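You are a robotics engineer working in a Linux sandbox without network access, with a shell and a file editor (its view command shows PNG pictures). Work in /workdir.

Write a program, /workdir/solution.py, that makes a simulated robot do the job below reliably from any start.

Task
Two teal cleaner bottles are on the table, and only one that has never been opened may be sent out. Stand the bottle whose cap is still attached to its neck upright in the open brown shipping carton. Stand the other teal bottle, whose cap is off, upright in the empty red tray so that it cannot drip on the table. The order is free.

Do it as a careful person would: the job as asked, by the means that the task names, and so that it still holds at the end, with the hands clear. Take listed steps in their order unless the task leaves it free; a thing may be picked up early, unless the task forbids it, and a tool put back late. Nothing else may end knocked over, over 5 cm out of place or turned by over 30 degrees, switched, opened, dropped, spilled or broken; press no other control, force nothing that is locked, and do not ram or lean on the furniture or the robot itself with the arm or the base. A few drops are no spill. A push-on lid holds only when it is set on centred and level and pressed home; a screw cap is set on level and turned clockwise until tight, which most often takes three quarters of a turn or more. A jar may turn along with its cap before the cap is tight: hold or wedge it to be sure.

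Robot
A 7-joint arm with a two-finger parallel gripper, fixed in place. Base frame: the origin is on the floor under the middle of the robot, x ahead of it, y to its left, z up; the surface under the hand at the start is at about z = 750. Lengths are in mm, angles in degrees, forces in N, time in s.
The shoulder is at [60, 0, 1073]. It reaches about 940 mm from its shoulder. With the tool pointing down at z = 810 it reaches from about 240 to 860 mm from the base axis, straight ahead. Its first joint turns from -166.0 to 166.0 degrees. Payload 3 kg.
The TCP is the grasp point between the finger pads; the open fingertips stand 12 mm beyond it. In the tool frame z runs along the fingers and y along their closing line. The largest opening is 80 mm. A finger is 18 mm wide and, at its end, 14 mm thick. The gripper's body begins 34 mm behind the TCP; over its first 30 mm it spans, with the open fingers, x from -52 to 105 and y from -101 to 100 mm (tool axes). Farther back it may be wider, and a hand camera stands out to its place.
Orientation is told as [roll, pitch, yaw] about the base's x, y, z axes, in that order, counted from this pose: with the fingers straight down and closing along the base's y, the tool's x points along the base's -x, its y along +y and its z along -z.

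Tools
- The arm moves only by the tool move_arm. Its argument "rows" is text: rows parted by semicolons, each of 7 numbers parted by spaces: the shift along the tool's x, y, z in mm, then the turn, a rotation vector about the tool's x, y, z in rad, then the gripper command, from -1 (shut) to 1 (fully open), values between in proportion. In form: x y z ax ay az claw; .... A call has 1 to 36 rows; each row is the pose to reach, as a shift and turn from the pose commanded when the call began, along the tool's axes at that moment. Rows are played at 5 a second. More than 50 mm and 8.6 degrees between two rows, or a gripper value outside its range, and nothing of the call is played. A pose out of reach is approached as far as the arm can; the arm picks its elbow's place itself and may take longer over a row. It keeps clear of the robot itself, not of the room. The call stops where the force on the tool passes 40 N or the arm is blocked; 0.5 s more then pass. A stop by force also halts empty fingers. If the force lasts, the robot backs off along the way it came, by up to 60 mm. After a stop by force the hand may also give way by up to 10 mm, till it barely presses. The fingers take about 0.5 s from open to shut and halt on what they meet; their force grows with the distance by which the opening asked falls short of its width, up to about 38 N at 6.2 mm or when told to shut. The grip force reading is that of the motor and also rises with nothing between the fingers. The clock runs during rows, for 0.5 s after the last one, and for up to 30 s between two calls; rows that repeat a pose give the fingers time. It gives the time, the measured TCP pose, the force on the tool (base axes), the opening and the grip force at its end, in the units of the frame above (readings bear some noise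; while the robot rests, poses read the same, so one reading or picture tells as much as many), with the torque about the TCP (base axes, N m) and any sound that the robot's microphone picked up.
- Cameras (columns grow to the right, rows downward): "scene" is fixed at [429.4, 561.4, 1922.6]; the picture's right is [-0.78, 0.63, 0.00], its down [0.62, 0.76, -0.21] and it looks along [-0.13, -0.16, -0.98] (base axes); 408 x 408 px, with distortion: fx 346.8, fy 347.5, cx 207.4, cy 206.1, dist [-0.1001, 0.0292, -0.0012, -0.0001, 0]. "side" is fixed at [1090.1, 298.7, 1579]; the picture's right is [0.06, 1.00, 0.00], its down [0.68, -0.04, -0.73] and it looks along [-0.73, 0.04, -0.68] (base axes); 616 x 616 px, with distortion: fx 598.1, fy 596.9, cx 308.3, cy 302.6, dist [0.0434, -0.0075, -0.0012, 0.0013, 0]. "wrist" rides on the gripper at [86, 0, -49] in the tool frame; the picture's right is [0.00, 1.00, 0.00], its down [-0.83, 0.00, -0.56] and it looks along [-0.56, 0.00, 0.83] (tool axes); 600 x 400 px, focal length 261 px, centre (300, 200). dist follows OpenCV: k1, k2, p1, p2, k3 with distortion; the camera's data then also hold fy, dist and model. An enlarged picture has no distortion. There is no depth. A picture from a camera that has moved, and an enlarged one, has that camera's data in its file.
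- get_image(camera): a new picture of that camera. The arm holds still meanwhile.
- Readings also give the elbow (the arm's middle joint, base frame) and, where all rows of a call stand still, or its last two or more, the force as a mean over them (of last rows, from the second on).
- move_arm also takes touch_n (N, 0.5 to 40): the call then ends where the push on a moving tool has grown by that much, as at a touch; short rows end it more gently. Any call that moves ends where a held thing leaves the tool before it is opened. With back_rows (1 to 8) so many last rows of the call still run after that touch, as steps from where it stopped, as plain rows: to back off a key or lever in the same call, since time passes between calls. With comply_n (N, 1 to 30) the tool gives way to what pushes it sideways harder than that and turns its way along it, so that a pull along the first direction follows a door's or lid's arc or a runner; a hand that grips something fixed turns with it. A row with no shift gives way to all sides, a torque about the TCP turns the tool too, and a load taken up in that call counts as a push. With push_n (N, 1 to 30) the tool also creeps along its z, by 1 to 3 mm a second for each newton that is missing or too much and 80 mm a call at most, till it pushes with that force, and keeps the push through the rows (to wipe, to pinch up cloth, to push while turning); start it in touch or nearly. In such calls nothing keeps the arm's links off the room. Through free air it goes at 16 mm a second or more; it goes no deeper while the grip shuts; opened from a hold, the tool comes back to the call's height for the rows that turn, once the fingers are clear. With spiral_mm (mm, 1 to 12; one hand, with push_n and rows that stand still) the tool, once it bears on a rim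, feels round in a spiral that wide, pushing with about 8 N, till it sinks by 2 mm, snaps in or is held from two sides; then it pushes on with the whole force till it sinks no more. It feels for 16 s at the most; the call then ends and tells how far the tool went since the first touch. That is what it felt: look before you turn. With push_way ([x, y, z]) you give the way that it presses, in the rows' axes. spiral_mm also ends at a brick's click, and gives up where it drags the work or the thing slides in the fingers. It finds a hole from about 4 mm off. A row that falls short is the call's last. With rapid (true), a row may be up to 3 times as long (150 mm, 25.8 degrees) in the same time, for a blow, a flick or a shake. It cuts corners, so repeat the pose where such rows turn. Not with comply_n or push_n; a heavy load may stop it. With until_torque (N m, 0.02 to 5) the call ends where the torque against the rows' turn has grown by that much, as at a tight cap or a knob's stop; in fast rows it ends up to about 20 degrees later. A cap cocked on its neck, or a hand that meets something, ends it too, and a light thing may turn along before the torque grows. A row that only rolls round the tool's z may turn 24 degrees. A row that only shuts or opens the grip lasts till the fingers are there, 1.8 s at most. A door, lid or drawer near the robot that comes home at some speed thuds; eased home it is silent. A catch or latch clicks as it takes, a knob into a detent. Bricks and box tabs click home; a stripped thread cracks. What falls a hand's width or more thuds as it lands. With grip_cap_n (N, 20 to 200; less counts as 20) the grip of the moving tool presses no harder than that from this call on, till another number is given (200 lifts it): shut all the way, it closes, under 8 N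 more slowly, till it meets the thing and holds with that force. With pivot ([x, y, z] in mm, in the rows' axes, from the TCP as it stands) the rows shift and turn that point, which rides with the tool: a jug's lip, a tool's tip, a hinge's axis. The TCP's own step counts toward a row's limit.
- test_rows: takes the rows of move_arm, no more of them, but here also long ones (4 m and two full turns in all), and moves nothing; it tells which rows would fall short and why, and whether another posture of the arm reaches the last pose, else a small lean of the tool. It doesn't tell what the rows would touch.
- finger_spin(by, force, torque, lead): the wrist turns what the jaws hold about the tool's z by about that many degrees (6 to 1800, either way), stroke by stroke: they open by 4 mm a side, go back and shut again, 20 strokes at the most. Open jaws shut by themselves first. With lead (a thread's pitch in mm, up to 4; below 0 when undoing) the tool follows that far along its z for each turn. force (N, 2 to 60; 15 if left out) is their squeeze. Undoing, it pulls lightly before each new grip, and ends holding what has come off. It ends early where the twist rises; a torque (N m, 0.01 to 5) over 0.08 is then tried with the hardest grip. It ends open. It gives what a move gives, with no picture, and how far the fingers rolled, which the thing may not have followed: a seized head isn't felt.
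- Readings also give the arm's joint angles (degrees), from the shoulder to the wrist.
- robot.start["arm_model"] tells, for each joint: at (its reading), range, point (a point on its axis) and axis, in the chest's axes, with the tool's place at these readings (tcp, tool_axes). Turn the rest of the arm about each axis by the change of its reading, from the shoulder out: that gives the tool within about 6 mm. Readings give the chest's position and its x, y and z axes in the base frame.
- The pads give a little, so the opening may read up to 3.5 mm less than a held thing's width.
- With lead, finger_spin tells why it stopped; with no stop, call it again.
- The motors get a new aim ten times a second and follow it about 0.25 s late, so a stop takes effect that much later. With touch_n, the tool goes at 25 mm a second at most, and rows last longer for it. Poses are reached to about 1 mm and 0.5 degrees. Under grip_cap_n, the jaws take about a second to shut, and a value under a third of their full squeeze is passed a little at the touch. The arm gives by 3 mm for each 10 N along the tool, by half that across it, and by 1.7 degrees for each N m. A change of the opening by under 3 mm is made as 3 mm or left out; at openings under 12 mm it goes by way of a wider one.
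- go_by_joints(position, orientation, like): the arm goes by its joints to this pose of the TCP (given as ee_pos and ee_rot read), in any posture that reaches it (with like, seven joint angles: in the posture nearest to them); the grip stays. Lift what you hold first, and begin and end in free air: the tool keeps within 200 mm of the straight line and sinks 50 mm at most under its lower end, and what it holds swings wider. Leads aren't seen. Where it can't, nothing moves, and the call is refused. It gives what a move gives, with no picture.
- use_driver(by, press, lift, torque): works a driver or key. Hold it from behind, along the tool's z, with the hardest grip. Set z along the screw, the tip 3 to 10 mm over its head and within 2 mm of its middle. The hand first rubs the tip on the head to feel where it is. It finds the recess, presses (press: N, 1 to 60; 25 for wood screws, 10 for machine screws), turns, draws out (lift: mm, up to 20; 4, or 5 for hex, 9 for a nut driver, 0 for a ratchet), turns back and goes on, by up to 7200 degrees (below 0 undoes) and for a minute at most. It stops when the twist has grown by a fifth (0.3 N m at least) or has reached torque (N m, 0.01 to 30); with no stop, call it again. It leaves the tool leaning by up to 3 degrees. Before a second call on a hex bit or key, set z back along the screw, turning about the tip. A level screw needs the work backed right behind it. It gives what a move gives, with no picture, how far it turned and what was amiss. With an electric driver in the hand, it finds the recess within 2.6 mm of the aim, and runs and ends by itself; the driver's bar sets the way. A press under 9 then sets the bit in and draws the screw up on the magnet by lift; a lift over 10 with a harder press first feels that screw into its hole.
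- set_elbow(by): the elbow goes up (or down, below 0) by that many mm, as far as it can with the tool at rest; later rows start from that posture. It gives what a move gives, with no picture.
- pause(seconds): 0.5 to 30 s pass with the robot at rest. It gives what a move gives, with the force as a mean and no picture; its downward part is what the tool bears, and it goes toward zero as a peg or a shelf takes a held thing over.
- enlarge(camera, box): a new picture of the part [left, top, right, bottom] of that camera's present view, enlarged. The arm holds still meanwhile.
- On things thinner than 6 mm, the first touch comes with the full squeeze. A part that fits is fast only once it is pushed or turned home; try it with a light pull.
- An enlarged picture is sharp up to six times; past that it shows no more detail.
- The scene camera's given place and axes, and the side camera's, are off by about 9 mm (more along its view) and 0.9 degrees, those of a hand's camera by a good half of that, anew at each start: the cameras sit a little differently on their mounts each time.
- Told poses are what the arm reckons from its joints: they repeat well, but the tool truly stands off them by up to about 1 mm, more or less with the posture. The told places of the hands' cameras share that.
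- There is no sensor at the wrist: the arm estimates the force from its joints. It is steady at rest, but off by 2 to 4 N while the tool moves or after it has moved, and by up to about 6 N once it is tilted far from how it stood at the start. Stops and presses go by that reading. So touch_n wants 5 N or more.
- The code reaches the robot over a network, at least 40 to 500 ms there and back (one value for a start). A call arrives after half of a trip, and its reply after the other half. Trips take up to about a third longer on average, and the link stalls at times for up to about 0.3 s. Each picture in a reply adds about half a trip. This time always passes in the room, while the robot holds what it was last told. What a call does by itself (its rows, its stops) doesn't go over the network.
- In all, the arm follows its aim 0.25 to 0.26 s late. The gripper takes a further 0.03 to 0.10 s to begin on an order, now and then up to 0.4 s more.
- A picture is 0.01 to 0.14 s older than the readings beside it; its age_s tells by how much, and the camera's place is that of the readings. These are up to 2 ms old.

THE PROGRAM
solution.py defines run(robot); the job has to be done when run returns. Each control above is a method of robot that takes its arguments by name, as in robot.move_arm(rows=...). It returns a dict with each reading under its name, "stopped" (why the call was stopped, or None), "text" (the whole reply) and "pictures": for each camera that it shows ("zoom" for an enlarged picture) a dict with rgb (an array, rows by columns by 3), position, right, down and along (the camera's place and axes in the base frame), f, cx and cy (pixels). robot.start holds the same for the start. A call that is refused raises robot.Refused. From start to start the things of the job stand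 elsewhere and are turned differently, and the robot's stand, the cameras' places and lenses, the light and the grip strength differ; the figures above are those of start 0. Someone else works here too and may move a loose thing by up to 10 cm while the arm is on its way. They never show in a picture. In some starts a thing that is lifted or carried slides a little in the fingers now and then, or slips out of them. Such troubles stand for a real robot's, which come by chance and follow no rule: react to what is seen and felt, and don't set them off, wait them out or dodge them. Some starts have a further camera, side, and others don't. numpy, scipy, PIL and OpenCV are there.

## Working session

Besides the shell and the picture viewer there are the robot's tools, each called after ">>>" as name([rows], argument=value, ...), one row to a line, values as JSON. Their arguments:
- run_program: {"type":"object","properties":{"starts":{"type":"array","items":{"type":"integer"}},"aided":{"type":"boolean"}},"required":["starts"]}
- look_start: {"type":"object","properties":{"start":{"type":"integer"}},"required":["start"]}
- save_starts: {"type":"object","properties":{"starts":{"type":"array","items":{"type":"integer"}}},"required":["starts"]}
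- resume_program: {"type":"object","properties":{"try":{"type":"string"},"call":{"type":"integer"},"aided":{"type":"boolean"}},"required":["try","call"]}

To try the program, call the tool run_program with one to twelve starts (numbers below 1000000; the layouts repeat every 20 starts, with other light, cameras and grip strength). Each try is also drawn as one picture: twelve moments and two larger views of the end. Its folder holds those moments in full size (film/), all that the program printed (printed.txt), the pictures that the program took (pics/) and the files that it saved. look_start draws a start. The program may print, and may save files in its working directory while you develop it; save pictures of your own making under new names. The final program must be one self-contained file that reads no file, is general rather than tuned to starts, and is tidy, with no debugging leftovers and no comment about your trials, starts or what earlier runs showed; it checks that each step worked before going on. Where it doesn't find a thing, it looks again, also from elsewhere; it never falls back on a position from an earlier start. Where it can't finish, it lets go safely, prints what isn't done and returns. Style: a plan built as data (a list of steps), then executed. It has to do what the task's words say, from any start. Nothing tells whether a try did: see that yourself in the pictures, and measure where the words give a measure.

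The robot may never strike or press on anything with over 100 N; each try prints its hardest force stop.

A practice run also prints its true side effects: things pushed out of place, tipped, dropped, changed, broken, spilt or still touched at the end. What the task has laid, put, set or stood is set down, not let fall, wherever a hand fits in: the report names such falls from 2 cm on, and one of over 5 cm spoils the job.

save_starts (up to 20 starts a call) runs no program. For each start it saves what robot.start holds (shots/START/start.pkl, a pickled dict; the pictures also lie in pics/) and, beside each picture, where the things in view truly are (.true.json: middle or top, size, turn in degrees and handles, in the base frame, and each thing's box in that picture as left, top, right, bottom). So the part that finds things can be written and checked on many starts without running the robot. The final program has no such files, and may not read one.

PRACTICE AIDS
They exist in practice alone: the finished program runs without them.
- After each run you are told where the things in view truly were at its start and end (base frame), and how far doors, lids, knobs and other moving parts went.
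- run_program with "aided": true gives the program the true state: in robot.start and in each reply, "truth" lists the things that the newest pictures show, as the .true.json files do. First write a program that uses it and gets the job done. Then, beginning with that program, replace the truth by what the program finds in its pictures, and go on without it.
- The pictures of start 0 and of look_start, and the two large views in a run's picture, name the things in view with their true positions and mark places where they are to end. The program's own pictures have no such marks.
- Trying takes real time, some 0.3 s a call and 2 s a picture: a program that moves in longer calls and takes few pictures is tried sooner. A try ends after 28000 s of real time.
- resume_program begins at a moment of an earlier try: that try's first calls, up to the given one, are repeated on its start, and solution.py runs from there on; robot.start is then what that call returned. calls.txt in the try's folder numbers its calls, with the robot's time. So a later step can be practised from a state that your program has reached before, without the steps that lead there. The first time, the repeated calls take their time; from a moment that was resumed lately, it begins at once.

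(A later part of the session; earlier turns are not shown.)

View /workdir/view/a.png

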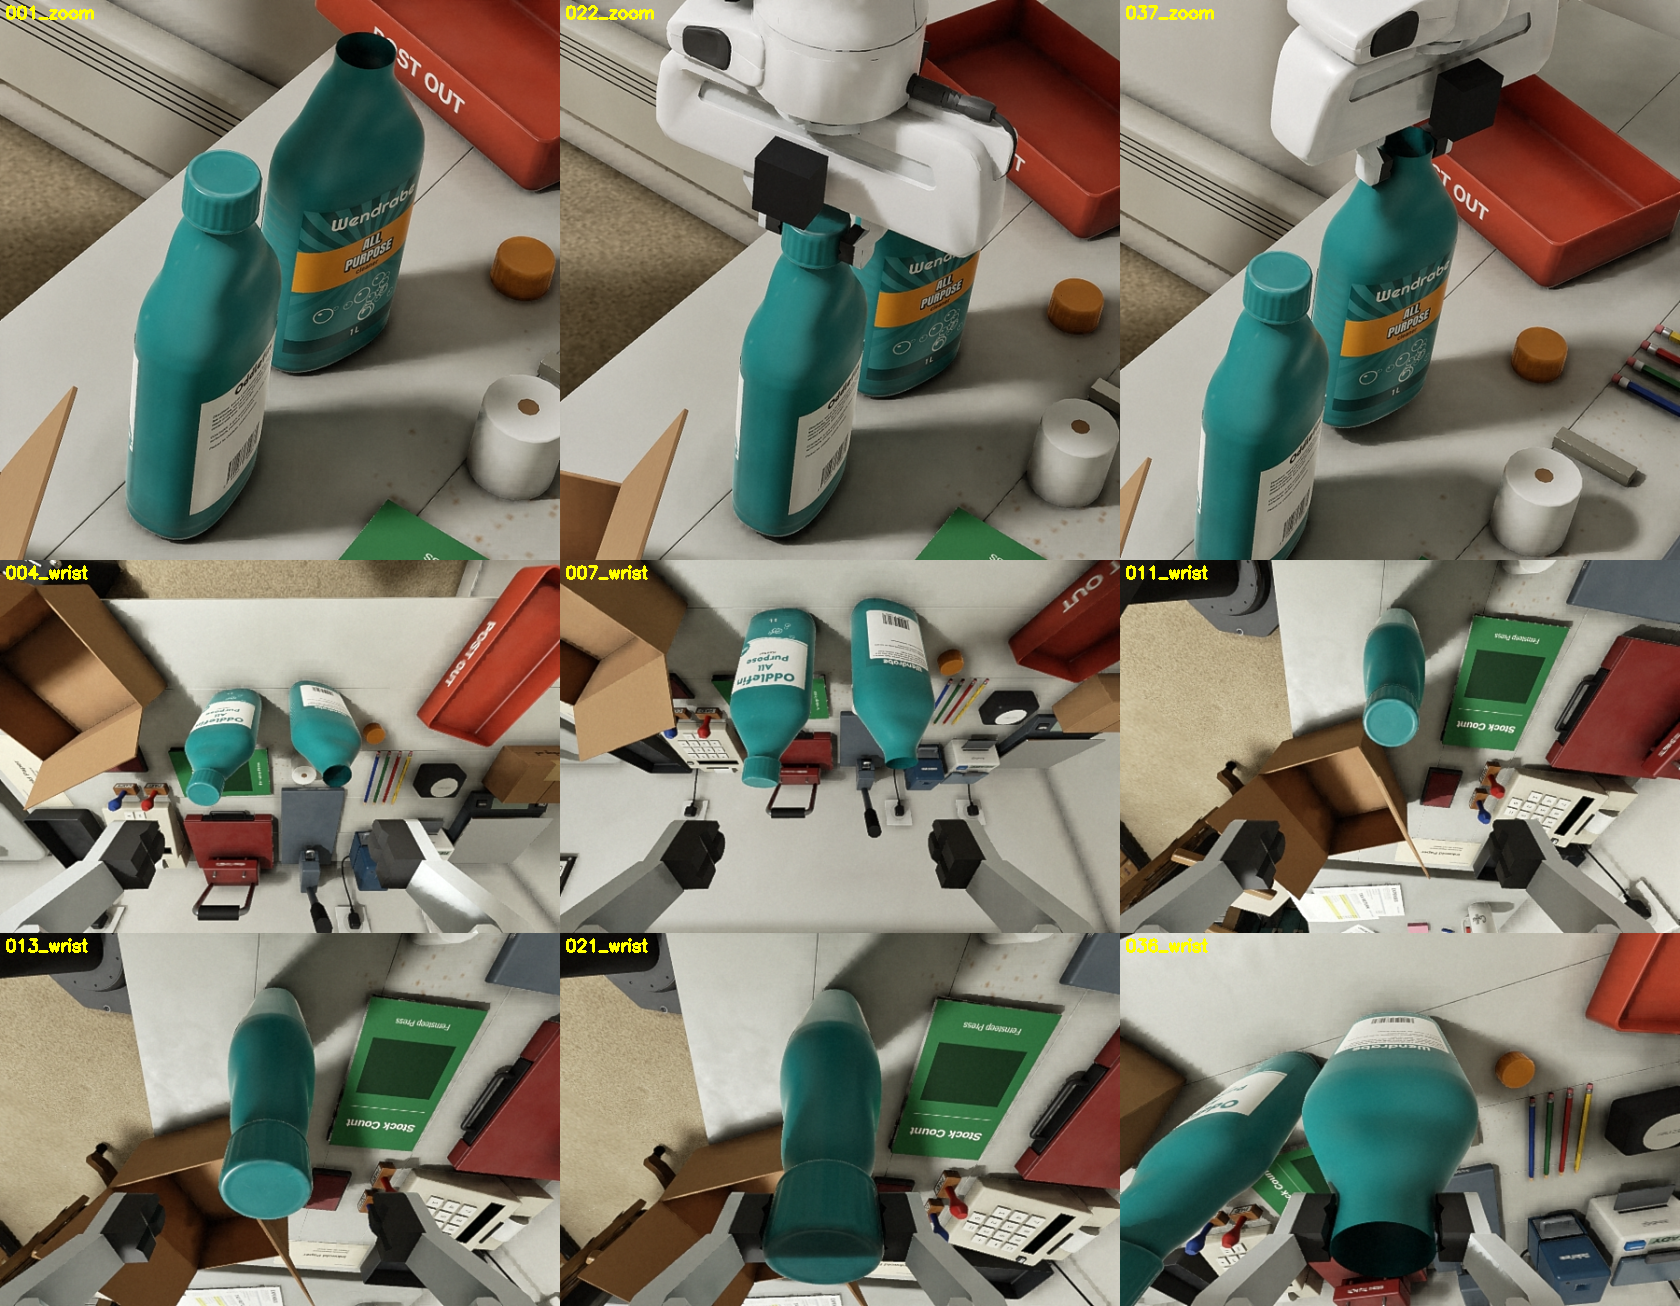

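```bash
cd /workdir/dev && cat > aided1.py <<'E'
import numpy as np, cv2, pickle, time
from scipy.spatial.transform import Rotation as Rot
R0=np.diag([-1.,1.,-1.])
SH=np.array([60.,0,1073])
def rz(a): return Rot.from_euler('z',a,degrees=True).as_matrix()
def ry(a): return Rot.from_euler('y',a,degrees=True).as_matrix()
def rot_of(e): return Rot.from_euler('xyz',e,degrees=True).as_matrix()@R0
def bearing(p): return np.degrees(np.arctan2(p[1]-SH[1],p[0]-SH[0]))
def handR(h,t): return rz(h)@ry(-t)@rz(180)@R0
def wrap(a,lo=-180): return (a-lo)%360+lo
def stretch(p,t):
    t=np.radians(t); r=np.hypot(p[0]-60,p[1])
    return np.hypot(r-207*np.sin(t)-88*np.cos(t),p[2]+207*np.cos(t)-88*np.sin(t)-1073)
class Arm:
    def __init__(s,robot):
        s.r=robot; s.last=robot.start; s.claw=1.; s.log=[]
    def pose(s): return np.array(s.last['ee_pos'],float),rot_of(s.last['ee_rot'])
    def state(s):
        p,R=s.pose()
        y=R[:,1]; h=np.degrees(np.arctan2(y[1],y[0]))+90
        f=rz(h)[:,0]; t=np.degrees(np.arctan2(R[:,2]@f,-R[2,2]))
        return np.r_[p,wrap(h-bearing(p),-315),t]
    def go(s,p,twist=None,tilt=None,step=40,turn=7,tag='',**kw):
        a=s.state(); b=np.r_[p,a[3] if twist is None else twist,a[4] if tilt is None else tilt]
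        ang=np.hypot(b[3]+bearing(b)-a[3]-bearing(a),b[4]-a[4])
        n=int(np.ceil(max(1,np.linalg.norm(b[:3]-a[:3])/step,ang/turn)))
        pts=[a+(b-a)*k/n for k in range(1,n+1)]
        while pts:
            part,pts=pts[:22 if ang>150 else 35],pts[22 if ang>150 else 35:]
            if not pts: part.append(part[-1])
            p0,Ra=s.pose()
            rows=[np.r_[Ra.T@(q[:3]-p0),Rot.from_matrix(Ra.T@handR(bearing(q)+q[3],q[4])).as_rotvec(),s.claw] for q in part]
            s.last=s.r.move_arm(rows=';'.join(' '.join('%.4f'%v for v in r) for r in rows),**kw)
            if s.last['stopped']: break
        s.show(tag+' err %.1f'%np.linalg.norm(s.pose()[0]-b[:3])); return s.last
    def grip(s,c,n=4,**kw):
        s.claw=c
        s.last=s.r.move_arm(rows=';'.join(['0 0 0 0 0 0 %.3f'%c]*n),**kw); s.show('grip'); return s.last
    def show(s,tag):
        l=s.last
        extra=[x for x in l['text'].split('\n') if x.split(':')[0] not in ('time_s','ee_pos','ee_rot','wrist_force','moment','width','gripper_force','joint angles','elbow','joints allow a turn about the tool\'s z of','chest position','chest axes','mean force')]
        print(tag,l['time_s'],np.round(s.state()).tolist(),'F',l['wrist_force'],'w',l['width'],l['gripper_force'],np.round(l['joint angles']).tolist(),extra,[k for k in l if k not in s.r.start])
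    def pic(s,cam,tag):
        r=s.r.get_image(camera=cam)
        tr=r.get('truth') or []
        s.log.append(dict(tag=tag,cam=cam,pic=r['pictures'][cam],truth=tr,last={k:v for k,v in s.last.items() if k not in('pictures','truth')}))
        return tr
def things(tr,old=None):
    o=dict(old or {})
    bs=[t for t in tr if t['name']=='cleaner bottle']
    lids=[t for t in tr if t['name']=='lid' and t['centre'][2]>900]
    for t in tr:
        if 'top' in t: o['carton' if 'carton' in t['name'] else 'tray']=np.r_[t['top'][:2],750,t['yaw'],0]
    for name,b in zip(('capped','open'),bs): 
        if len(bs)==2: o[name]=np.r_[b['centre'],b['yaw'],b['tilt']]
    for k in o:
        if old and k in old and np.abs(o[k]-old[k])[:2].max()>4: print('   CHANGED',k,old[k],o[k])
    return o
def polar(r,b,z): return np.array([60+r*np.cos(np.radians(b)),r*np.sin(np.radians(b)),z])
def run(robot):
    a=Arm(robot)
    try: job(a,robot)
    finally: pickle.dump(a.log,open('log.pkl','wb'))
def look(a,xy,tag,o):
    r=np.hypot(xy[0]-60,xy[1]); b=bearing(xy)
    a.go(polar(min(r-40,640),b,1200),-15,20 if r<700 else 35,tag='look')
    return things(a.pic('wrist',tag),o)
def job(a,robot):
    o=things(robot.start['truth'])
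    print(o)
    p=a.pose()[0]
    a.go([p[0],p[1],1180],tag='rise')
    b=bearing((o['capped']+o['open'])/2)
    a.go(polar(400,b,1250),-180,0,tag='cal'); o=things(a.pic('wrist','cal0'),o); o=things(a.pic('scene','scene'),o)
    a.go(polar(470,b,1250),-100,0,tag='cal'); o=things(a.pic('wrist','cal1'),o)
    a.go(polar(520,b,1250),-15,34,tag='cal'); o=things(a.pic('wrist','cal2'),o)
    for name,dest in (('capped','carton'),('open','tray')):
        o=look(a,o[dest],dest,o)
        lift=205 if dest=='carton' else 80
        other=o['open' if name=='capped' else 'capped']
        d=o[dest][:2]-o[name][:2]; u=np.clip((other[:2]-o[name][:2])@d/(d@d),0,1)
        if u>0 and np.linalg.norm(o[name][:2]+u*d-other[:2])<105: lift=275
        gz=987
        tilt=next(t for t in range(0,50,5) if stretch(np.r_[o[dest][:2],gz+lift],t)<685 or t==45)
        print(name,'tilt',tilt,'lift',lift)
        a.go(np.r_[o[name][:2],1130],-15,0,tag='above'); o=things(a.pic('wrist',name+'_above'),o)
        for k in range(3):
            was=o[name].copy()
            a.go(np.r_[o[name][:2],1040],-15,tilt,tag='pre'); o=things(a.pic('wrist',name+'_pre'),o)
            if np.abs(was-o[name])[:2].max()<3: break
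        a.go(np.r_[o[name][:2],gz],step=15,tag='down'); o=things(a.pic('wrist',name+'_down'),o)
        a.grip(-1); o=things(a.pic('wrist',name+'_grip'),o)
        xy=o[name][:2].copy()
        a.go(np.r_[xy,gz+lift],step=20,tag='lift'); o=things(a.pic('wrist',name+'_lift'),o); print(o[name])
        if a.last['width']>20:
            a.go(np.r_[o[dest][:2],gz+lift],step=20,turn=4,tag='carry'); o=things(a.pic('wrist',name+'_over'),o); print(o[name])
        if a.last['width']>20:
            a.go(np.r_[o[dest][:2],gz+25],step=15,tag='lower'); o=things(a.pic('wrist',name+'_low'),o); print(o[name])
        if a.last['width']>20:
            a.go(np.r_[o[dest][:2],gz-4],step=3,touch_n=8,tag='touch')
        else:
            print('LOST'); robot.pause(seconds=2); o=things(a.pic('scene','lost'),o); a.pic('wrist','lost'); print(o[name])
        a.grip(1)
        p=a.pose()[0]
        a.go(np.r_[p[:2],max(p[2],1060)],step=20,tag='up'); o=things(a.pic('wrist',name+'_left'),o); print(o[name])
        r=np.hypot(p[0]-60,p[1])
        a.go(polar(min(r,640),bearing(p),1180),tag='clear'); o=things(a.pic('wrist',name+'_check'),o)
    a.go(polar(400,b,1250),-15,20,tag='park'); o=things(a.pic('scene','end'),o)
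    print(o)
E
cp aided1.py ../solution.py
```

```text
(no output)
```

>>> run_program(starts=[0,14,11], aided=true)

```text
start 0: the program ran to its end; ended at 68 s after 52 calls; force stops 0; side effects: none; picture: runs/003_start0/film.png
truly, at the start (base frame, mm): cleaner bottle middle [471.0, 427.0, 874.0], turned -37.0 degrees; shipping carton top [620.0, 190.0, 752.0], turned 161.0 degrees; cleaner bottle middle [355.0, 526.0, 874.0], turned 119.0 degrees; outgoing post tray top [89.0, 710.0, 752.0], turned 26.0 degrees; lid middle [471.0, 427.0, 989.0], turned -37.0 degrees; shipping carton front flap middle [654.0, 291.0, 891.0], turned to 115.0 degrees (shut 0.0, open 130.0); shipping carton back flap middle [586.0, 89.0, 891.0], turned to 115.0 degrees (shut 0.0, open 130.0); shipping carton middle [620.0, 190.0, 800.0], turned 161.0 degrees; paper roll middle [474.0, 622.0, 778.0], turned -135.0 degrees; report middle [629.0, 516.0, 760.0], turned -133.0 degrees; report middle [629.0, 516.0, 753.0], turned -135.0 degrees
truly, at the end (base frame, mm): cleaner bottle middle [471.0, 428.0, 874.0], turned -38.0 degrees; shipping carton top [620.0, 190.0, 752.0], turned 161.0 degrees; cleaner bottle middle [312.0, 556.0, 874.0], turned 126.0 degrees; outgoing post tray top [89.0, 710.0, 752.0], turned 26.0 degrees; lid middle [471.0, 428.0, 990.0], turned -38.0 degrees
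truly, parts that move: shipping carton front flap turns from 0 (shut) to 130 (open) degrees: 115 at the start, 115 to 115 on the way, 115 at the end; shipping carton back flap turns from 0 (shut) to 130 (open) degrees: 115 at the start, 115 to 115 on the way, 115 at the end; heavy stapler lever turns from 0 (shut) to 32 (open) degrees: -0 at the start, -0 to -0 on the way, -0 at the end
e tool's z of"]
look err 0.6 40.9 [86.0, 639.0, 1201.0, -15.0, 35.0] F [0.0, -0.1, -1.1] w 79.6 0.0 [96.0, -3.0, -7.0, 115.0, -16.0, 35.0, -153.0] [] ["joints allow a turn about the tool's z of"]
open tilt 0 lift 80
above err 1.8 44.0 [356.0, 525.0, 1132.0, -15.0, -0.0] F [-0.1, 0.5, 0.5] w 79.6 0.1 [78.0, 8.0, -18.0, 100.0, 2.0, 73.0, -166.0] [] ["joints allow a turn about the tool's z of"]
pre err 0.9 46.0 [355.0, 526.0, 1039.0, -15.0, 0.0] F [0.3, -2.8, 0.6] w 79.6 0.0 [81.0, 12.0, -22.0, 109.0, 5.0, 60.0, -169.0] [] ["joints allow a turn about the tool's z of"]
down err 0.4 48.3 [355.0, 526.0, 987.0, -15.0, 0.0] F [0.3, -1.1, -1.1] w 79.6 0.0 [80.0, 15.0, -20.0, 113.0, 7.0, 53.0, -170.0] [] ["joints allow a turn about the tool's z of"]
grip 50.5 [355.0, 526.0, 988.0, -15.0, 0.0] F [0.6, 0.4, -0.6] w 33.0 37.9 [80.0, 15.0, -20.0, 113.0, 6.0, 53.0, -169.0] [] ['mean force', "joints allow a turn about the tool's z of"]
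lift err 0.3 52.7 [354.0, 527.0, 1067.0, -15.0, 0.0] F [0.1, -0.2, -2.4] w 33.0 37.9 [79.0, 10.0, -19.0, 107.0, 4.0, 64.0, -168.0] [] ["joints allow a turn about the tool's z of"]
[353. 528. 954. 120.   0.]
carry err 240.4 54.8 [287.0, 574.0, 1067.0, -15.0, 0.0] F [1.0, 0.5, 0.7] w 0.0 29.1 [86.0, 13.0, -19.0, 104.0, 4.0, 64.0, -168.0] ['stopped in row 5: the held thing left the tool; the commanded pose is now the measured one'] ["joints allow a turn about the tool's z of", 'stopped in row 5']
   CHANGED open [353. 528. 954. 120.   0.] [312. 556. 874. 126.   0.]
[312. 556. 874. 126.   0.]
LOST
[312. 556. 874. 126.   0.]
grip 60.9 [287.0, 574.0, 1067.0, -15.0, 0.0] F [0.7, 0.6, 0.1] w 79.6 0.0 [86.0, 13.0, -19.0, 104.0, 4.0, 64.0, -168.0] [] ['mean force', "joints allow a turn about the tool's z of"]
up err 0.0 62.1 [287.0, 574.0, 1067.0, -15.0, 0.0] F [0.7, 0.5, 0.2] w 79.6 0.1 [86.0, 13.0, -19.0, 104.0, 4.0, 64.0, -168.0] [] ["joints allow a turn about the tool's z of"]
[312. 556. 874. 126.   0.]
clear err 0.4 64.2 [287.0, 574.0, 1180.0, -15.0, 0.0] F [1.4, 0.6, -0.4] w 79.6 0.2 [84.0, 10.0, -17.0, 90.0, 3.0, 80.0, -167.0] [] ["joints allow a turn about the tool's z of"]
park err 1.2 67.0 [298.0, 321.0, 1249.0, -15.0, 20.0] F [0.3, -0.5, 0.4] w 79.6 0.1 [76.0, -42.0, -14.0, 135.0, -19.0, 68.0, -150.0] [] ["joints allow a turn about the tool's z of"]
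{'carton': array([620., 190., 750., 161.,   0.]), 'tray': array([ 89., 710., 750.,  26.,   0.]), 'capped': array([471., 428., 874., -38.,   0.]), 'open': array([312., 556., 874., 126.,   0.])}

start 14: the program ran to its end; ended at 84 s after 54 calls; force stops 0; side effects: none; picture: runs/003_start14/film.png
truly, at the start (base frame, mm): cleaner bottle middle [356.0, 453.0, 874.0], turned -38.0 degrees; shipping carton top [532.0, 338.0, 752.0], turned 64.0 degrees; cleaner bottle middle [298.0, 636.0, 874.0], turned -158.0 degrees; outgoing post tray top [16.0, 842.0, 752.0], turned 113.0 degrees; lid middle [356.0, 453.0, 989.0], turned -38.0 degrees; shipping carton back flap middle [436.0, 385.0, 891.0], turned to 115.0 degrees (shut 0.0, open 130.0); shipping carton front flap middle [628.0, 291.0, 891.0], turned to 115.0 degrees (shut 0.0, open 130.0); shipping carton middle [532.0, 338.0, 800.0], turned 64.0 degrees; paper roll middle [474.0, 693.0, 778.0], turned -135.0 degrees; report middle [629.0, 587.0, 760.0], turned -133.0 degrees; report middle [629.0, 587.0, 753.0], turned -135.0 degrees
truly, at the end (base frame, mm): cleaner bottle middle [531.0, 338.0, 877.0], turned -59.0 degrees; shipping carton top [532.0, 338.0, 752.0], turned 64.0 degrees; cleaner bottle middle [14.0, 841.0, 878.0], turned -135.0 degrees; outgoing post tray top [16.0, 842.0, 752.0], turned 113.0 degrees; lid middle [531.0, 338.0, 992.0], turned -59.0 degrees; shipping carton back flap middle [436.0, 385.0, 891.0], turned to 115.0 degrees (shut 0.0, open 130.0)
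truly, parts that move: shipping carton back flap turns from 0 (shut) to 130 (open) degrees: 115 at the start, 115 to 115 on the way, 115 at the end; shipping carton front flap turns from 0 (shut) to 130 (open) degrees: 115 at the start, 115 to 115 on the way, 115 at the end; adding machine zero key slides from 0 (shut) to 3 (open) mm: -0 at the start, -0 to -0 on the way, -0 at the end; adding machine total key slides from 0 (shut) to 3 (open) mm: -0 at the start, -0 to -0 on the way, -0 at the end; heavy stapler lever turns from 0 (shut) to 32 (open) degrees: -0 at the start, -0 to -0 on the way, -0 at the end; postal scale tare key slides from 0 (shut) to 3 (open) mm: -0 at the start, -0 to -0 on the way, -0 at the end; postal scale power key slides from 0 (shut) to 3 (open) mm: -0 at the start, -0 to -0 on the way, -0 at the end
7] w 79.7 0.1 [79.0, 14.0, -10.0, 116.0, -15.0, 22.0, -152.0] [] ["joints allow a turn about the tool's z of"]
down err 0.5 58.4 [298.0, 636.0, 987.0, -15.0, 30.0] F [0.8, -2.0, 1.0] w 79.7 0.0 [81.0, 19.0, -13.0, 118.0, -15.0, 16.0, -150.0] [] ["joints allow a turn about the tool's z of"]
grip 60.8 [298.0, 636.0, 987.0, -15.0, 30.0] F [0.0, -1.6, 0.9] w 34.2 41.4 [81.0, 19.0, -12.0, 118.0, -15.0, 16.0, -150.0] [] ['mean force', "joints allow a turn about the tool's z of"]
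lift err 0.5 63.2 [297.0, 636.0, 1067.0, -15.0, 30.0] F [0.7, -1.8, -2.4] w 34.2 41.1 [79.0, 12.0, -10.0, 114.0, -14.0, 26.0, -153.0] [] ["joints allow a turn about the tool's z of"]
[ 296.  636.  954. -158.    0.]
carry err 2.6 68.4 [14.0, 840.0, 1066.0, -16.0, 30.0] F [0.2, -1.6, -2.0] w 34.0 40.8 [94.0, 43.0, 0.0, 66.0, -13.0, 43.0, -156.0] [] ["joints allow a turn about the tool's z of"]
   CHANGED open [ 296.  636.  954. -158.    0.] [  14.  841.  953. -135.    0.]
[  14.  841.  953. -135.    0.]
lower err 0.7 70.6 [17.0, 842.0, 1012.0, -15.0, 30.0] F [-0.8, -0.7, -2.2] w 34.0 41.4 [93.0, 46.0, 1.0, 69.0, -14.0, 38.0, -155.0] [] ["joints allow a turn about the tool's z of"]
[  15.  841.  899. -135.    0.]
touch err 8.0 74.0 [16.0, 842.0, 991.0, -15.0, 30.0] F [1.1, -1.5, -0.6] w 34.0 41.1 [94.0, 47.0, -1.0, 70.0, -13.0, 35.0, -155.0] ["stopped in row 11: the force on the tool changed by as much as was asked; the commanded pose now lies on the row's line, as far along as the tool got"] ["joints allow a turn about the tool's z of", 'stopped in row 11']
grip 75.8 [16.0, 842.0, 991.0, -15.0, 30.0] F [-0.4, 0.3, 0.2] w 79.9 0.1 [94.0, 47.0, -1.0, 70.0, -13.0, 35.0, -155.0] [] ['mean force', "joints allow a turn about the tool's z of"]
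up err 0.4 77.5 [16.0, 842.0, 1060.0, -15.0, 30.0] F [-0.5, -0.3, 0.3] w 79.9 0.0 [94.0, 44.0, 1.0, 65.0, -13.0, 43.0, -156.0] [] ["joints allow a turn about the tool's z of"]
[  14.  841.  878. -135.    0.]
clear err 1.0 80.2 [26.0, 638.0, 1180.0, -16.0, 30.0] F [1.4, -2.2, 0.0] w 79.9 0.1 [93.0, -1.0, 1.0, 114.0, -13.0, 39.0, -155.0] [] ["joints allow a turn about the tool's z of"]
park err 0.4 83.4 [236.0, 359.0, 1250.0, -15.0, 20.0] F [-0.4, -0.3, 0.0] w 79.9 0.1 [79.0, -41.0, -9.0, 135.0, -15.0, 67.0, -154.0] [] ["joints allow a turn about the tool's z of"]
{'carton': array([532., 338., 750.,  64.,   0.]), 'tray': array([ 16., 842., 750., 113.,   0.]), 'capped': array([531., 338., 877., -59.,   0.]), 'open': array([  14.,  841.,  878., -135.,    0.])}

start 11: the program ran to its end; ended at 98 s after 54 calls; force stops 0; side effects: none; picture: runs/003_start11/film.png
truly, at the start (base frame, mm): cleaner bottle middle [274.0, 548.0, 874.0], turned -151.0 degrees; shipping carton top [640.0, 161.0, 752.0], turned -27.0 degrees; cleaner bottle middle [354.0, 479.0, 874.0], turned 64.0 degrees; outgoing post tray top [124.0, 670.0, 752.0], turned 46.0 degrees; lid middle [274.0, 548.0, 989.0], turned -151.0 degrees; shipping carton back flap middle [689.0, 255.0, 891.0], turned to 115.0 degrees (shut 0.0, open 130.0); shipping carton front flap middle [591.0, 66.0, 891.0], turned to 115.0 degrees (shut 0.0, open 130.0); shipping carton middle [640.0, 161.0, 800.0], turned -27.0 degrees; paper roll middle [474.0, 622.0, 778.0], turned -135.0 degrees; report middle [629.0, 516.0, 760.0], turned -133.0 degrees; report middle [629.0, 516.0, 753.0], turned -135.0 degrees
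truly, at the end (base frame, mm): cleaner bottle middle [640.0, 162.0, 877.0], turned 156.0 degrees; shipping carton top [640.0, 161.0, 752.0], turned -27.0 degrees; cleaner bottle middle [124.0, 670.0, 878.0], turned 90.0 degrees
truly, parts that move: shipping carton back flap turns from 0 (shut) to 130 (open) degrees: 115 at the start, 115 to 115 on the way, 115 at the end; shipping carton front flap turns from 0 (shut) to 130 (open) degrees: 115 at the start, 115 to 115 on the way, 115 at the end; adding machine total key slides from 0 (shut) to 3 (open) mm: -0 at the start, -0 to -0 on the way, -0 at the end; adding machine zero key slides from 0 (shut) to 3 (open) mm: -0 at the start, -0 to -0 on the way, -0 at the end; postal scale tare key slides from 0 (shut) to 3 (open) mm: -0 at the start, -0 to -0 on the way, -0 at the end
 [354.0, 479.0, 1040.0, -15.0, -0.0] F [-0.6, -0.6, 2.2] w 79.5 0.0 [79.0, 4.0, -21.0, 118.0, 2.0, 58.0, -166.0] [] ["joints allow a turn about the tool's z of"]
down err 0.3 71.0 [354.0, 479.0, 987.0, -15.0, -0.0] F [-1.4, -0.2, 2.4] w 79.5 0.0 [78.0, 8.0, -20.0, 122.0, 4.0, 50.0, -168.0] [] ["joints allow a turn about the tool's z of"]
grip 73.8 [354.0, 479.0, 987.0, -15.0, 0.0] F [-1.4, -0.5, 2.3] w 33.6 42.1 [78.0, 8.0, -20.0, 122.0, 4.0, 50.0, -168.0] [] ['mean force', "joints allow a turn about the tool's z of"]
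lift err 0.4 76.5 [354.0, 479.0, 1067.0, -15.0, -0.0] F [0.0, 0.4, -3.2] w 33.6 42.1 [77.0, 3.0, -19.0, 116.0, 1.0, 61.0, -166.0] [] ["joints allow a turn about the tool's z of"]
[354. 479. 954.  63.   0.]
carry err 1.5 81.3 [124.0, 670.0, 1068.0, -15.0, 0.0] F [-0.8, -1.6, -1.6] w 33.6 42.1 [91.0, 22.0, -7.0, 89.0, 3.0, 69.0, -167.0] [] ["joints allow a turn about the tool's z of"]
   CHANGED open [354. 479. 954.  63.   0.] [123. 670. 955.  90.   0.]
[123. 670. 955.  90.   0.]
lower err 0.7 83.8 [125.0, 670.0, 1012.0, -15.0, 0.0] F [-1.5, -0.4, -1.3] w 33.6 41.8 [90.0, 25.0, -6.0, 93.0, 3.0, 62.0, -167.0] [] ["joints allow a turn about the tool's z of"]
[124. 671. 899.  90.   0.]
touch err 8.1 87.3 [123.0, 670.0, 991.0, -15.0, 0.0] F [-1.0, 0.0, -0.8] w 33.6 42.3 [91.0, 26.0, -8.0, 95.0, 4.0, 60.0, -167.0] ["stopped in row 10: the force on the tool changed by as much as was asked; the commanded pose now lies on the row's line, as far along as the tool got"] ["joints allow a turn about the tool's z of", 'stopped in row 10']
grip 89.5 [124.0, 670.0, 991.0, -15.0, 0.0] F [-1.2, 0.4, 1.3] w 80.1 0.0 [91.0, 26.0, -7.0, 95.0, 4.0, 60.0, -167.0] [] ['mean force', "joints allow a turn about the tool's z of"]
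up err 0.9 91.4 [124.0, 670.0, 1060.0, -15.0, 0.0] F [-0.8, -0.8, 0.7] w 80.1 0.0 [90.0, 23.0, -6.0, 89.0, 2.0, 68.0, -166.0] [] ["joints allow a turn about the tool's z of"]
[124. 670. 878.  90.   0.]
clear err 1.2 93.9 [121.0, 636.0, 1181.0, -15.0, -0.0] F [-0.2, -0.3, 0.6] w 80.1 0.1 [88.0, 15.0, -4.0, 83.0, 1.0, 82.0, -166.0] [] ["joints allow a turn about the tool's z of"]
park err 1.1 97.2 [237.0, 358.0, 1249.0, -15.0, 20.0] F [-1.3, 0.5, 1.0] w 80.1 0.0 [79.0, -41.0, -9.0, 135.0, -15.0, 67.0, -154.0] [] ["joints allow a turn about the tool's z of"]
{'carton': array([640., 161., 750., -27.,   0.]), 'tray': array([124., 670., 750.,  46.,   0.]), 'capped': array([640., 162., 877., 156.,   0.]), 'open': array([124., 670., 878.,  90.,   0.])}
```

```bash
cd /workdir/runs/003_start0; ls; sed 's/\["joints allow.*//; s/\[.mean force.*//' printed.txt | cut -c1-250 | head -32; cat calls.txt | tr '\n' '|' | cut -c1-900
```

```text
calls.txt
film
film.png
log.pkl
pics
printed.txt
solution.py
{'carton': array([620., 190., 750., 161.,   0.]), 'tray': array([ 89., 710., 750.,  26.,   0.]), 'capped': array([471., 427., 874., -37.,   0.]), 'open': array([355., 526., 874., 119.,   0.])}
rise err 0.8 1.5 [403.0, 354.0, 1180.0, -226.0, -0.0] F [1.1, -0.6, 0.6] w 80.0 0.1 [45.0, -12.0, 1.0, 116.0, 0.0, 76.0, 46.0] [] 
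cal err 0.3 4.1 [298.0, 322.0, 1250.0, -180.0, 0.0] F [0.6, -0.9, -1.0] w 80.0 0.0 [56.0, -28.0, -2.0, 120.0, -1.0, 88.0, 1.0] [] 
cal err 1.0 8.4 [340.0, 378.0, 1251.0, -100.0, 0.0] F [1.1, -1.9, 0.1] w 80.0 0.0 [66.0, -16.0, -11.0, 109.0, -3.0, 87.0, -78.0] [] 
cal err 1.0 12.6 [369.0, 418.0, 1250.0, -15.0, 34.0] F [0.0, 1.8, 0.9] w 80.0 0.2 [77.0, -26.0, -18.0, 129.0, -27.0, 46.0, -146.0] [] 
look err 1.0 15.9 [582.0, 176.0, 1199.0, -15.0, 20.0] F [1.2, -0.2, 1.1] w 80.0 0.0 [63.0, -17.0, -39.0, 119.0, -21.0, 57.0, -151.0] [] 
capped tilt 0 lift 205
above err 1.1 19.1 [471.0, 428.0, 1129.0, -15.0, 0.0] F [0.0, -0.2, 0.6] w 80.0 0.1 [76.0, 7.0, -32.0, 103.0, 4.0, 71.0, -168.0] [] 
pre err 1.0 21.1 [472.0, 426.0, 1040.0, -15.0, -0.0] F [0.8, -0.1, 0.4] w 80.0 0.1 [79.0, 11.0, -34.0, 111.0, 7.0, 60.0, -170.0] [] 
down err 0.2 23.3 [471.0, 427.0, 987.0, -15.0, -0.0] F [-0.4, -0.4, -0.5] w 80.0 0.0 [77.0, 15.0, -32.0, 114.0, 10.0, 53.0, -172.0] [] 
grip 25.8 [471.0, 427.0, 987.0, -15.0, -0.0] F [-0.3, -0.7, -0.5] w 39.6 38.5 [77.0, 15.0, -32.0, 115.0, 10.0, 53.0, -172.0] [] 
lift err 128.0 27.7 [470.0, 427.0, 1064.0, -15.0, 0.0] F [0.1, -1.9, 1.9] w 0.0 26.1 [76.0, 9.0, -32.0, 109.0, 5.0, 63.0, -169.0] ['stopped in row 5: the held thing left the tool; the commanded pose is now the measured one'] 
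[472. 430. 874. -38.   1.]
LOST
[471. 428. 874. -38.   0.]
grip 33.8 [470.0, 427.0, 1064.0, -15.0, -0.0] F [-0.5, 0.8, -0.1] w 79.6 0.0 [76.0, 9.0, -32.0, 109.0, 5.0, 63.0, -169.0] [] 
up err 0.0 35.0 [470.0, 427.0, 1064.0, -15.0, -0.0] F [-0.5, 0.8, -0.1] w 79.6 0.0 [76.0, 9.0, -32.0, 109.0, 5.0, 63.0, -169.0] [] 
[471. 428. 874. -38.   0.]
clear err 0.6 37.1 [470.0, 427.0, 1180.0, -15.0, 0.0] F [0.0, -0.7, -1.2] w 79.6 0.1 [75.0, 6.0, -30.0, 96.0, 3.0, 79.0, -167.0] [] 
look err 0.6 40.9 [86.0, 639.0, 1201.0, -15.0, 35.0] F [0.0, -0.1, -1.1] w 79.6 0.0 [96.0, -3.0, -7.0, 115.0, -16.0, 35.0, -153.0] [] 
open tilt 0 lift 80
above err 1.8 44.0 [356.0, 525.0, 1132.0, -15.0, -0.0] F [-0.1, 0.5, 0.5] w 79.6 0.1 [78.0, 8.0, -18.0, 100.0, 2.0, 73.0, -166.0] [] 
pre err 0.9 46.0 [355.0, 526.0, 1039.0, -15.0, 0.0] F [0.3, -2.8, 0.6] w 79.6 0.0 [81.0, 12.0, -22.0, 109.0, 5.0, 60.0, -169.0] [] 
down err 0.4 48.3 [355.0, 526.0, 987.0, -15.0, 0.0] F [0.3, -1.1, -1.1] w 79.6 0.0 [80.0, 15.0, -20.0, 113.0, 7.0, 53.0, -170.0] [] 
grip 50.5 [355.0, 526.0, 988.0, -15.0, 0.0] F [0.6, 0.4, -0.6] w 33.0 37.9 [80.0, 15.0, -20.0, 113.0, 6.0, 53.0, -169.0] [] 
lift err 0.3 52.7 [354.0, 527.0, 1067.0, -15.0, 0.0] F [0.1, -0.2, -2.4] w 33.0 37.9 [79.0, 10.0, -19.0, 107.0, 4.0, 64.0, -168.0] [] 
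[353. 528. 954. 120.   0.]
carry err 240.4 54.8 [287.0, 574.0, 1067.0, -15.0, 0.0] F [1.0, 0.5, 0.7] w 0.0 29.1 [86.0, 13.0, -19.0, 104.0, 4.0, 64.0, -168.0] ['stopped in row 5: the held thing left the tool; the commanded pose is now the measured one'] 
   CHANGED open [353. 528. 954. 120.   0.] [312. 556. 874. 126.   0.]
[312. 556. 874. 126.   0.]
LOST
[312. 556. 874. 126.   0.]
1 1.5 s move_arm|2 4.1 s move_arm|3 4.4 s get_image|4 4.8 s get_image|5 8.4 s move_arm|6 8.7 s get_image|7 12.6 s move_arm|8 12.9 s get_image|9 15.9 s move_arm|10 16.1 s get_image|11 19.1 s move_arm|12 19.3 s get_image|13 21.1 s move_arm|14 21.4 s get_image|15 23.3 s move_arm|16 23.6 s get_image|17 25.8 s move_arm|18 26.1 s get_image|19 27.7 s move_arm|20 28.0 s get_image|21 30.9 s pause|22 31.2 s get_image|23 31.7 s get_image|24 33.8 s move_arm|25 35.0 s move_arm|26 35.3 s get_image|27 37.1 s move_arm|28 37.4 s get_image|29 40.9 s move_arm|30 41.2 s get_image|31 44.0 s move_arm|32 44.3 s get_image|33 46.0 s move_arm|34 46.3 s get_image|35 48.3 s move_arm|36 48.5 s get_image|37 50.5 s move_arm|38 50.8 s get_image|39 52.7 s move_arm|40 53.0 s get_image|41 54.8 s move_arm|42 55.1 s get_image|43 58.0 s pause|44 58.3 s get_image|45 58.8 s get_image|46 60.9 s move_arm|47 62.1 s move_arm|48 62
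```

```bash
cd /workdir/dev && python3 - <<'E'
s=open('aided1.py').read()
head=s[:s.index('def job(')]
head=head.replace("class Arm:","LOG=open('log.txt','w')\ndef say(*a): print(*a,file=LOG,flush=True)\nclass Arm:")
head=head.replace("print(tag,l['time_s']","say(tag,l['time_s']").replace(",extra,[k for k in l if k not in s.r.start])",",extra)")
head=head.replace("print('   CHANGED'","say('   CHANGED'")
open('lib1.py','w').write(head)
job='''
def job(a,robot):
    o=things(robot.start['truth']); o0=dict(o)
    p=a.pose()[0]
    a.go([p[0],p[1],1180],tag='rise')
    b=bearing((o['capped']+o['open'])/2)
    a.go(polar(400,b,1250),-180,0,tag='cal'); o=things(a.pic('wrist','cal0'),o); o=things(a.pic('scene','scene'),o)
    a.go(polar(470,b,1250),-100,0,tag='cal'); o=things(a.pic('wrist','cal1'),o)
    a.go(polar(520,b,1250),-15,34,tag='cal'); o=things(a.pic('wrist','cal2'),o)
    for name,dest in (('capped','carton'),('open','tray')):
      o=look(a,o[dest],dest,o)
      for attempt in range(4):
        lift=205 if dest=='carton' else 80
        other=o['open' if name=='capped' else 'capped']
        d=o[dest][:2]-o[name][:2]; u=np.clip((other[:2]-o[name][:2])@d/(d@d),0,1)
        if u>0 and np.linalg.norm(o[name][:2]+u*d-other[:2])<105: lift=275
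        gz=987
        tilt=next(t for t in range(0,50,5) if stretch(np.r_[o[dest][:2],gz+lift],t)<685 or t==45)
        say(name,'tilt',tilt,'lift',lift)
        a.go(np.r_[o[name][:2],1130],-15,0,tag='above'); o=things(a.pic('wrist',name+'_above'),o)
        for k in range(3):
            was=o[name].copy()
            a.go(np.r_[o[name][:2],1040],-15,tilt,tag='pre'); o=things(a.pic('wrist',name+'_pre'),o)
            if np.abs(was-o[name])[:2].max()<3: break
        if attempt==0 and np.abs(o0[name]-o[name])[:2].max()>3: print('moved',name,o0[name],o[name])
        a.go(np.r_[o[name][:2],gz],step=15,tag='down')
        a.grip(-1); t0=a.last['time_s']
        xy=o[name][:2].copy()
        a.go(np.r_[xy,gz+lift],step=20,tag='lift')
        if a.last['width']>20:
            a.go(np.r_[o[dest][:2],gz+lift],step=20,turn=4,tag='carry'); o=things(a.pic('wrist',name+'_over'),o); say(o[name],a.pose()[0])
        if a.last['width']>20:
            a.go(np.r_[o[dest][:2],gz+25],step=15,tag='lower'); o=things(a.pic('wrist',name+'_low'),o); say(o[name],a.pose()[0])
        if a.last['width']>20:
            a.go(np.r_[o[dest][:2],gz-4],step=3,touch_n=8,tag='touch')
        lost=a.last['width']<20
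        if lost:
            print('LOST',name,'after %.1f s'%(a.last['time_s']-t0),'at',np.round(a.pose()[0]-np.r_[xy,gz]),end=' ')
            robot.pause(seconds=2); o=things(a.pic('scene','lost'),o); a.pic('wrist','lost'); print(o[name])
        else: print('set',name,'z',a.pose()[0][2],'tilt',tilt,'lift',lift)
        a.grip(1)
        p=a.pose()[0]
        a.go(np.r_[p[:2],max(p[2],1080)],step=20,tag='up')
        r=np.hypot(p[0]-60,p[1])
        a.go(polar(min(r,640),bearing(p),1180),tag='clear'); o=things(a.pic('wrist',name+'_check'),o)
        if not lost or o[name][4]>10: break
    for k in ('carton','tray'):
        if np.abs(o0[k]-o[k])[:2].max()>3: print('moved',k,o0[k],o[k])
'''
open('aided2.py','w').write(head+job)
E
cp aided2.py ../solution.py
```

```text
(no output)
```

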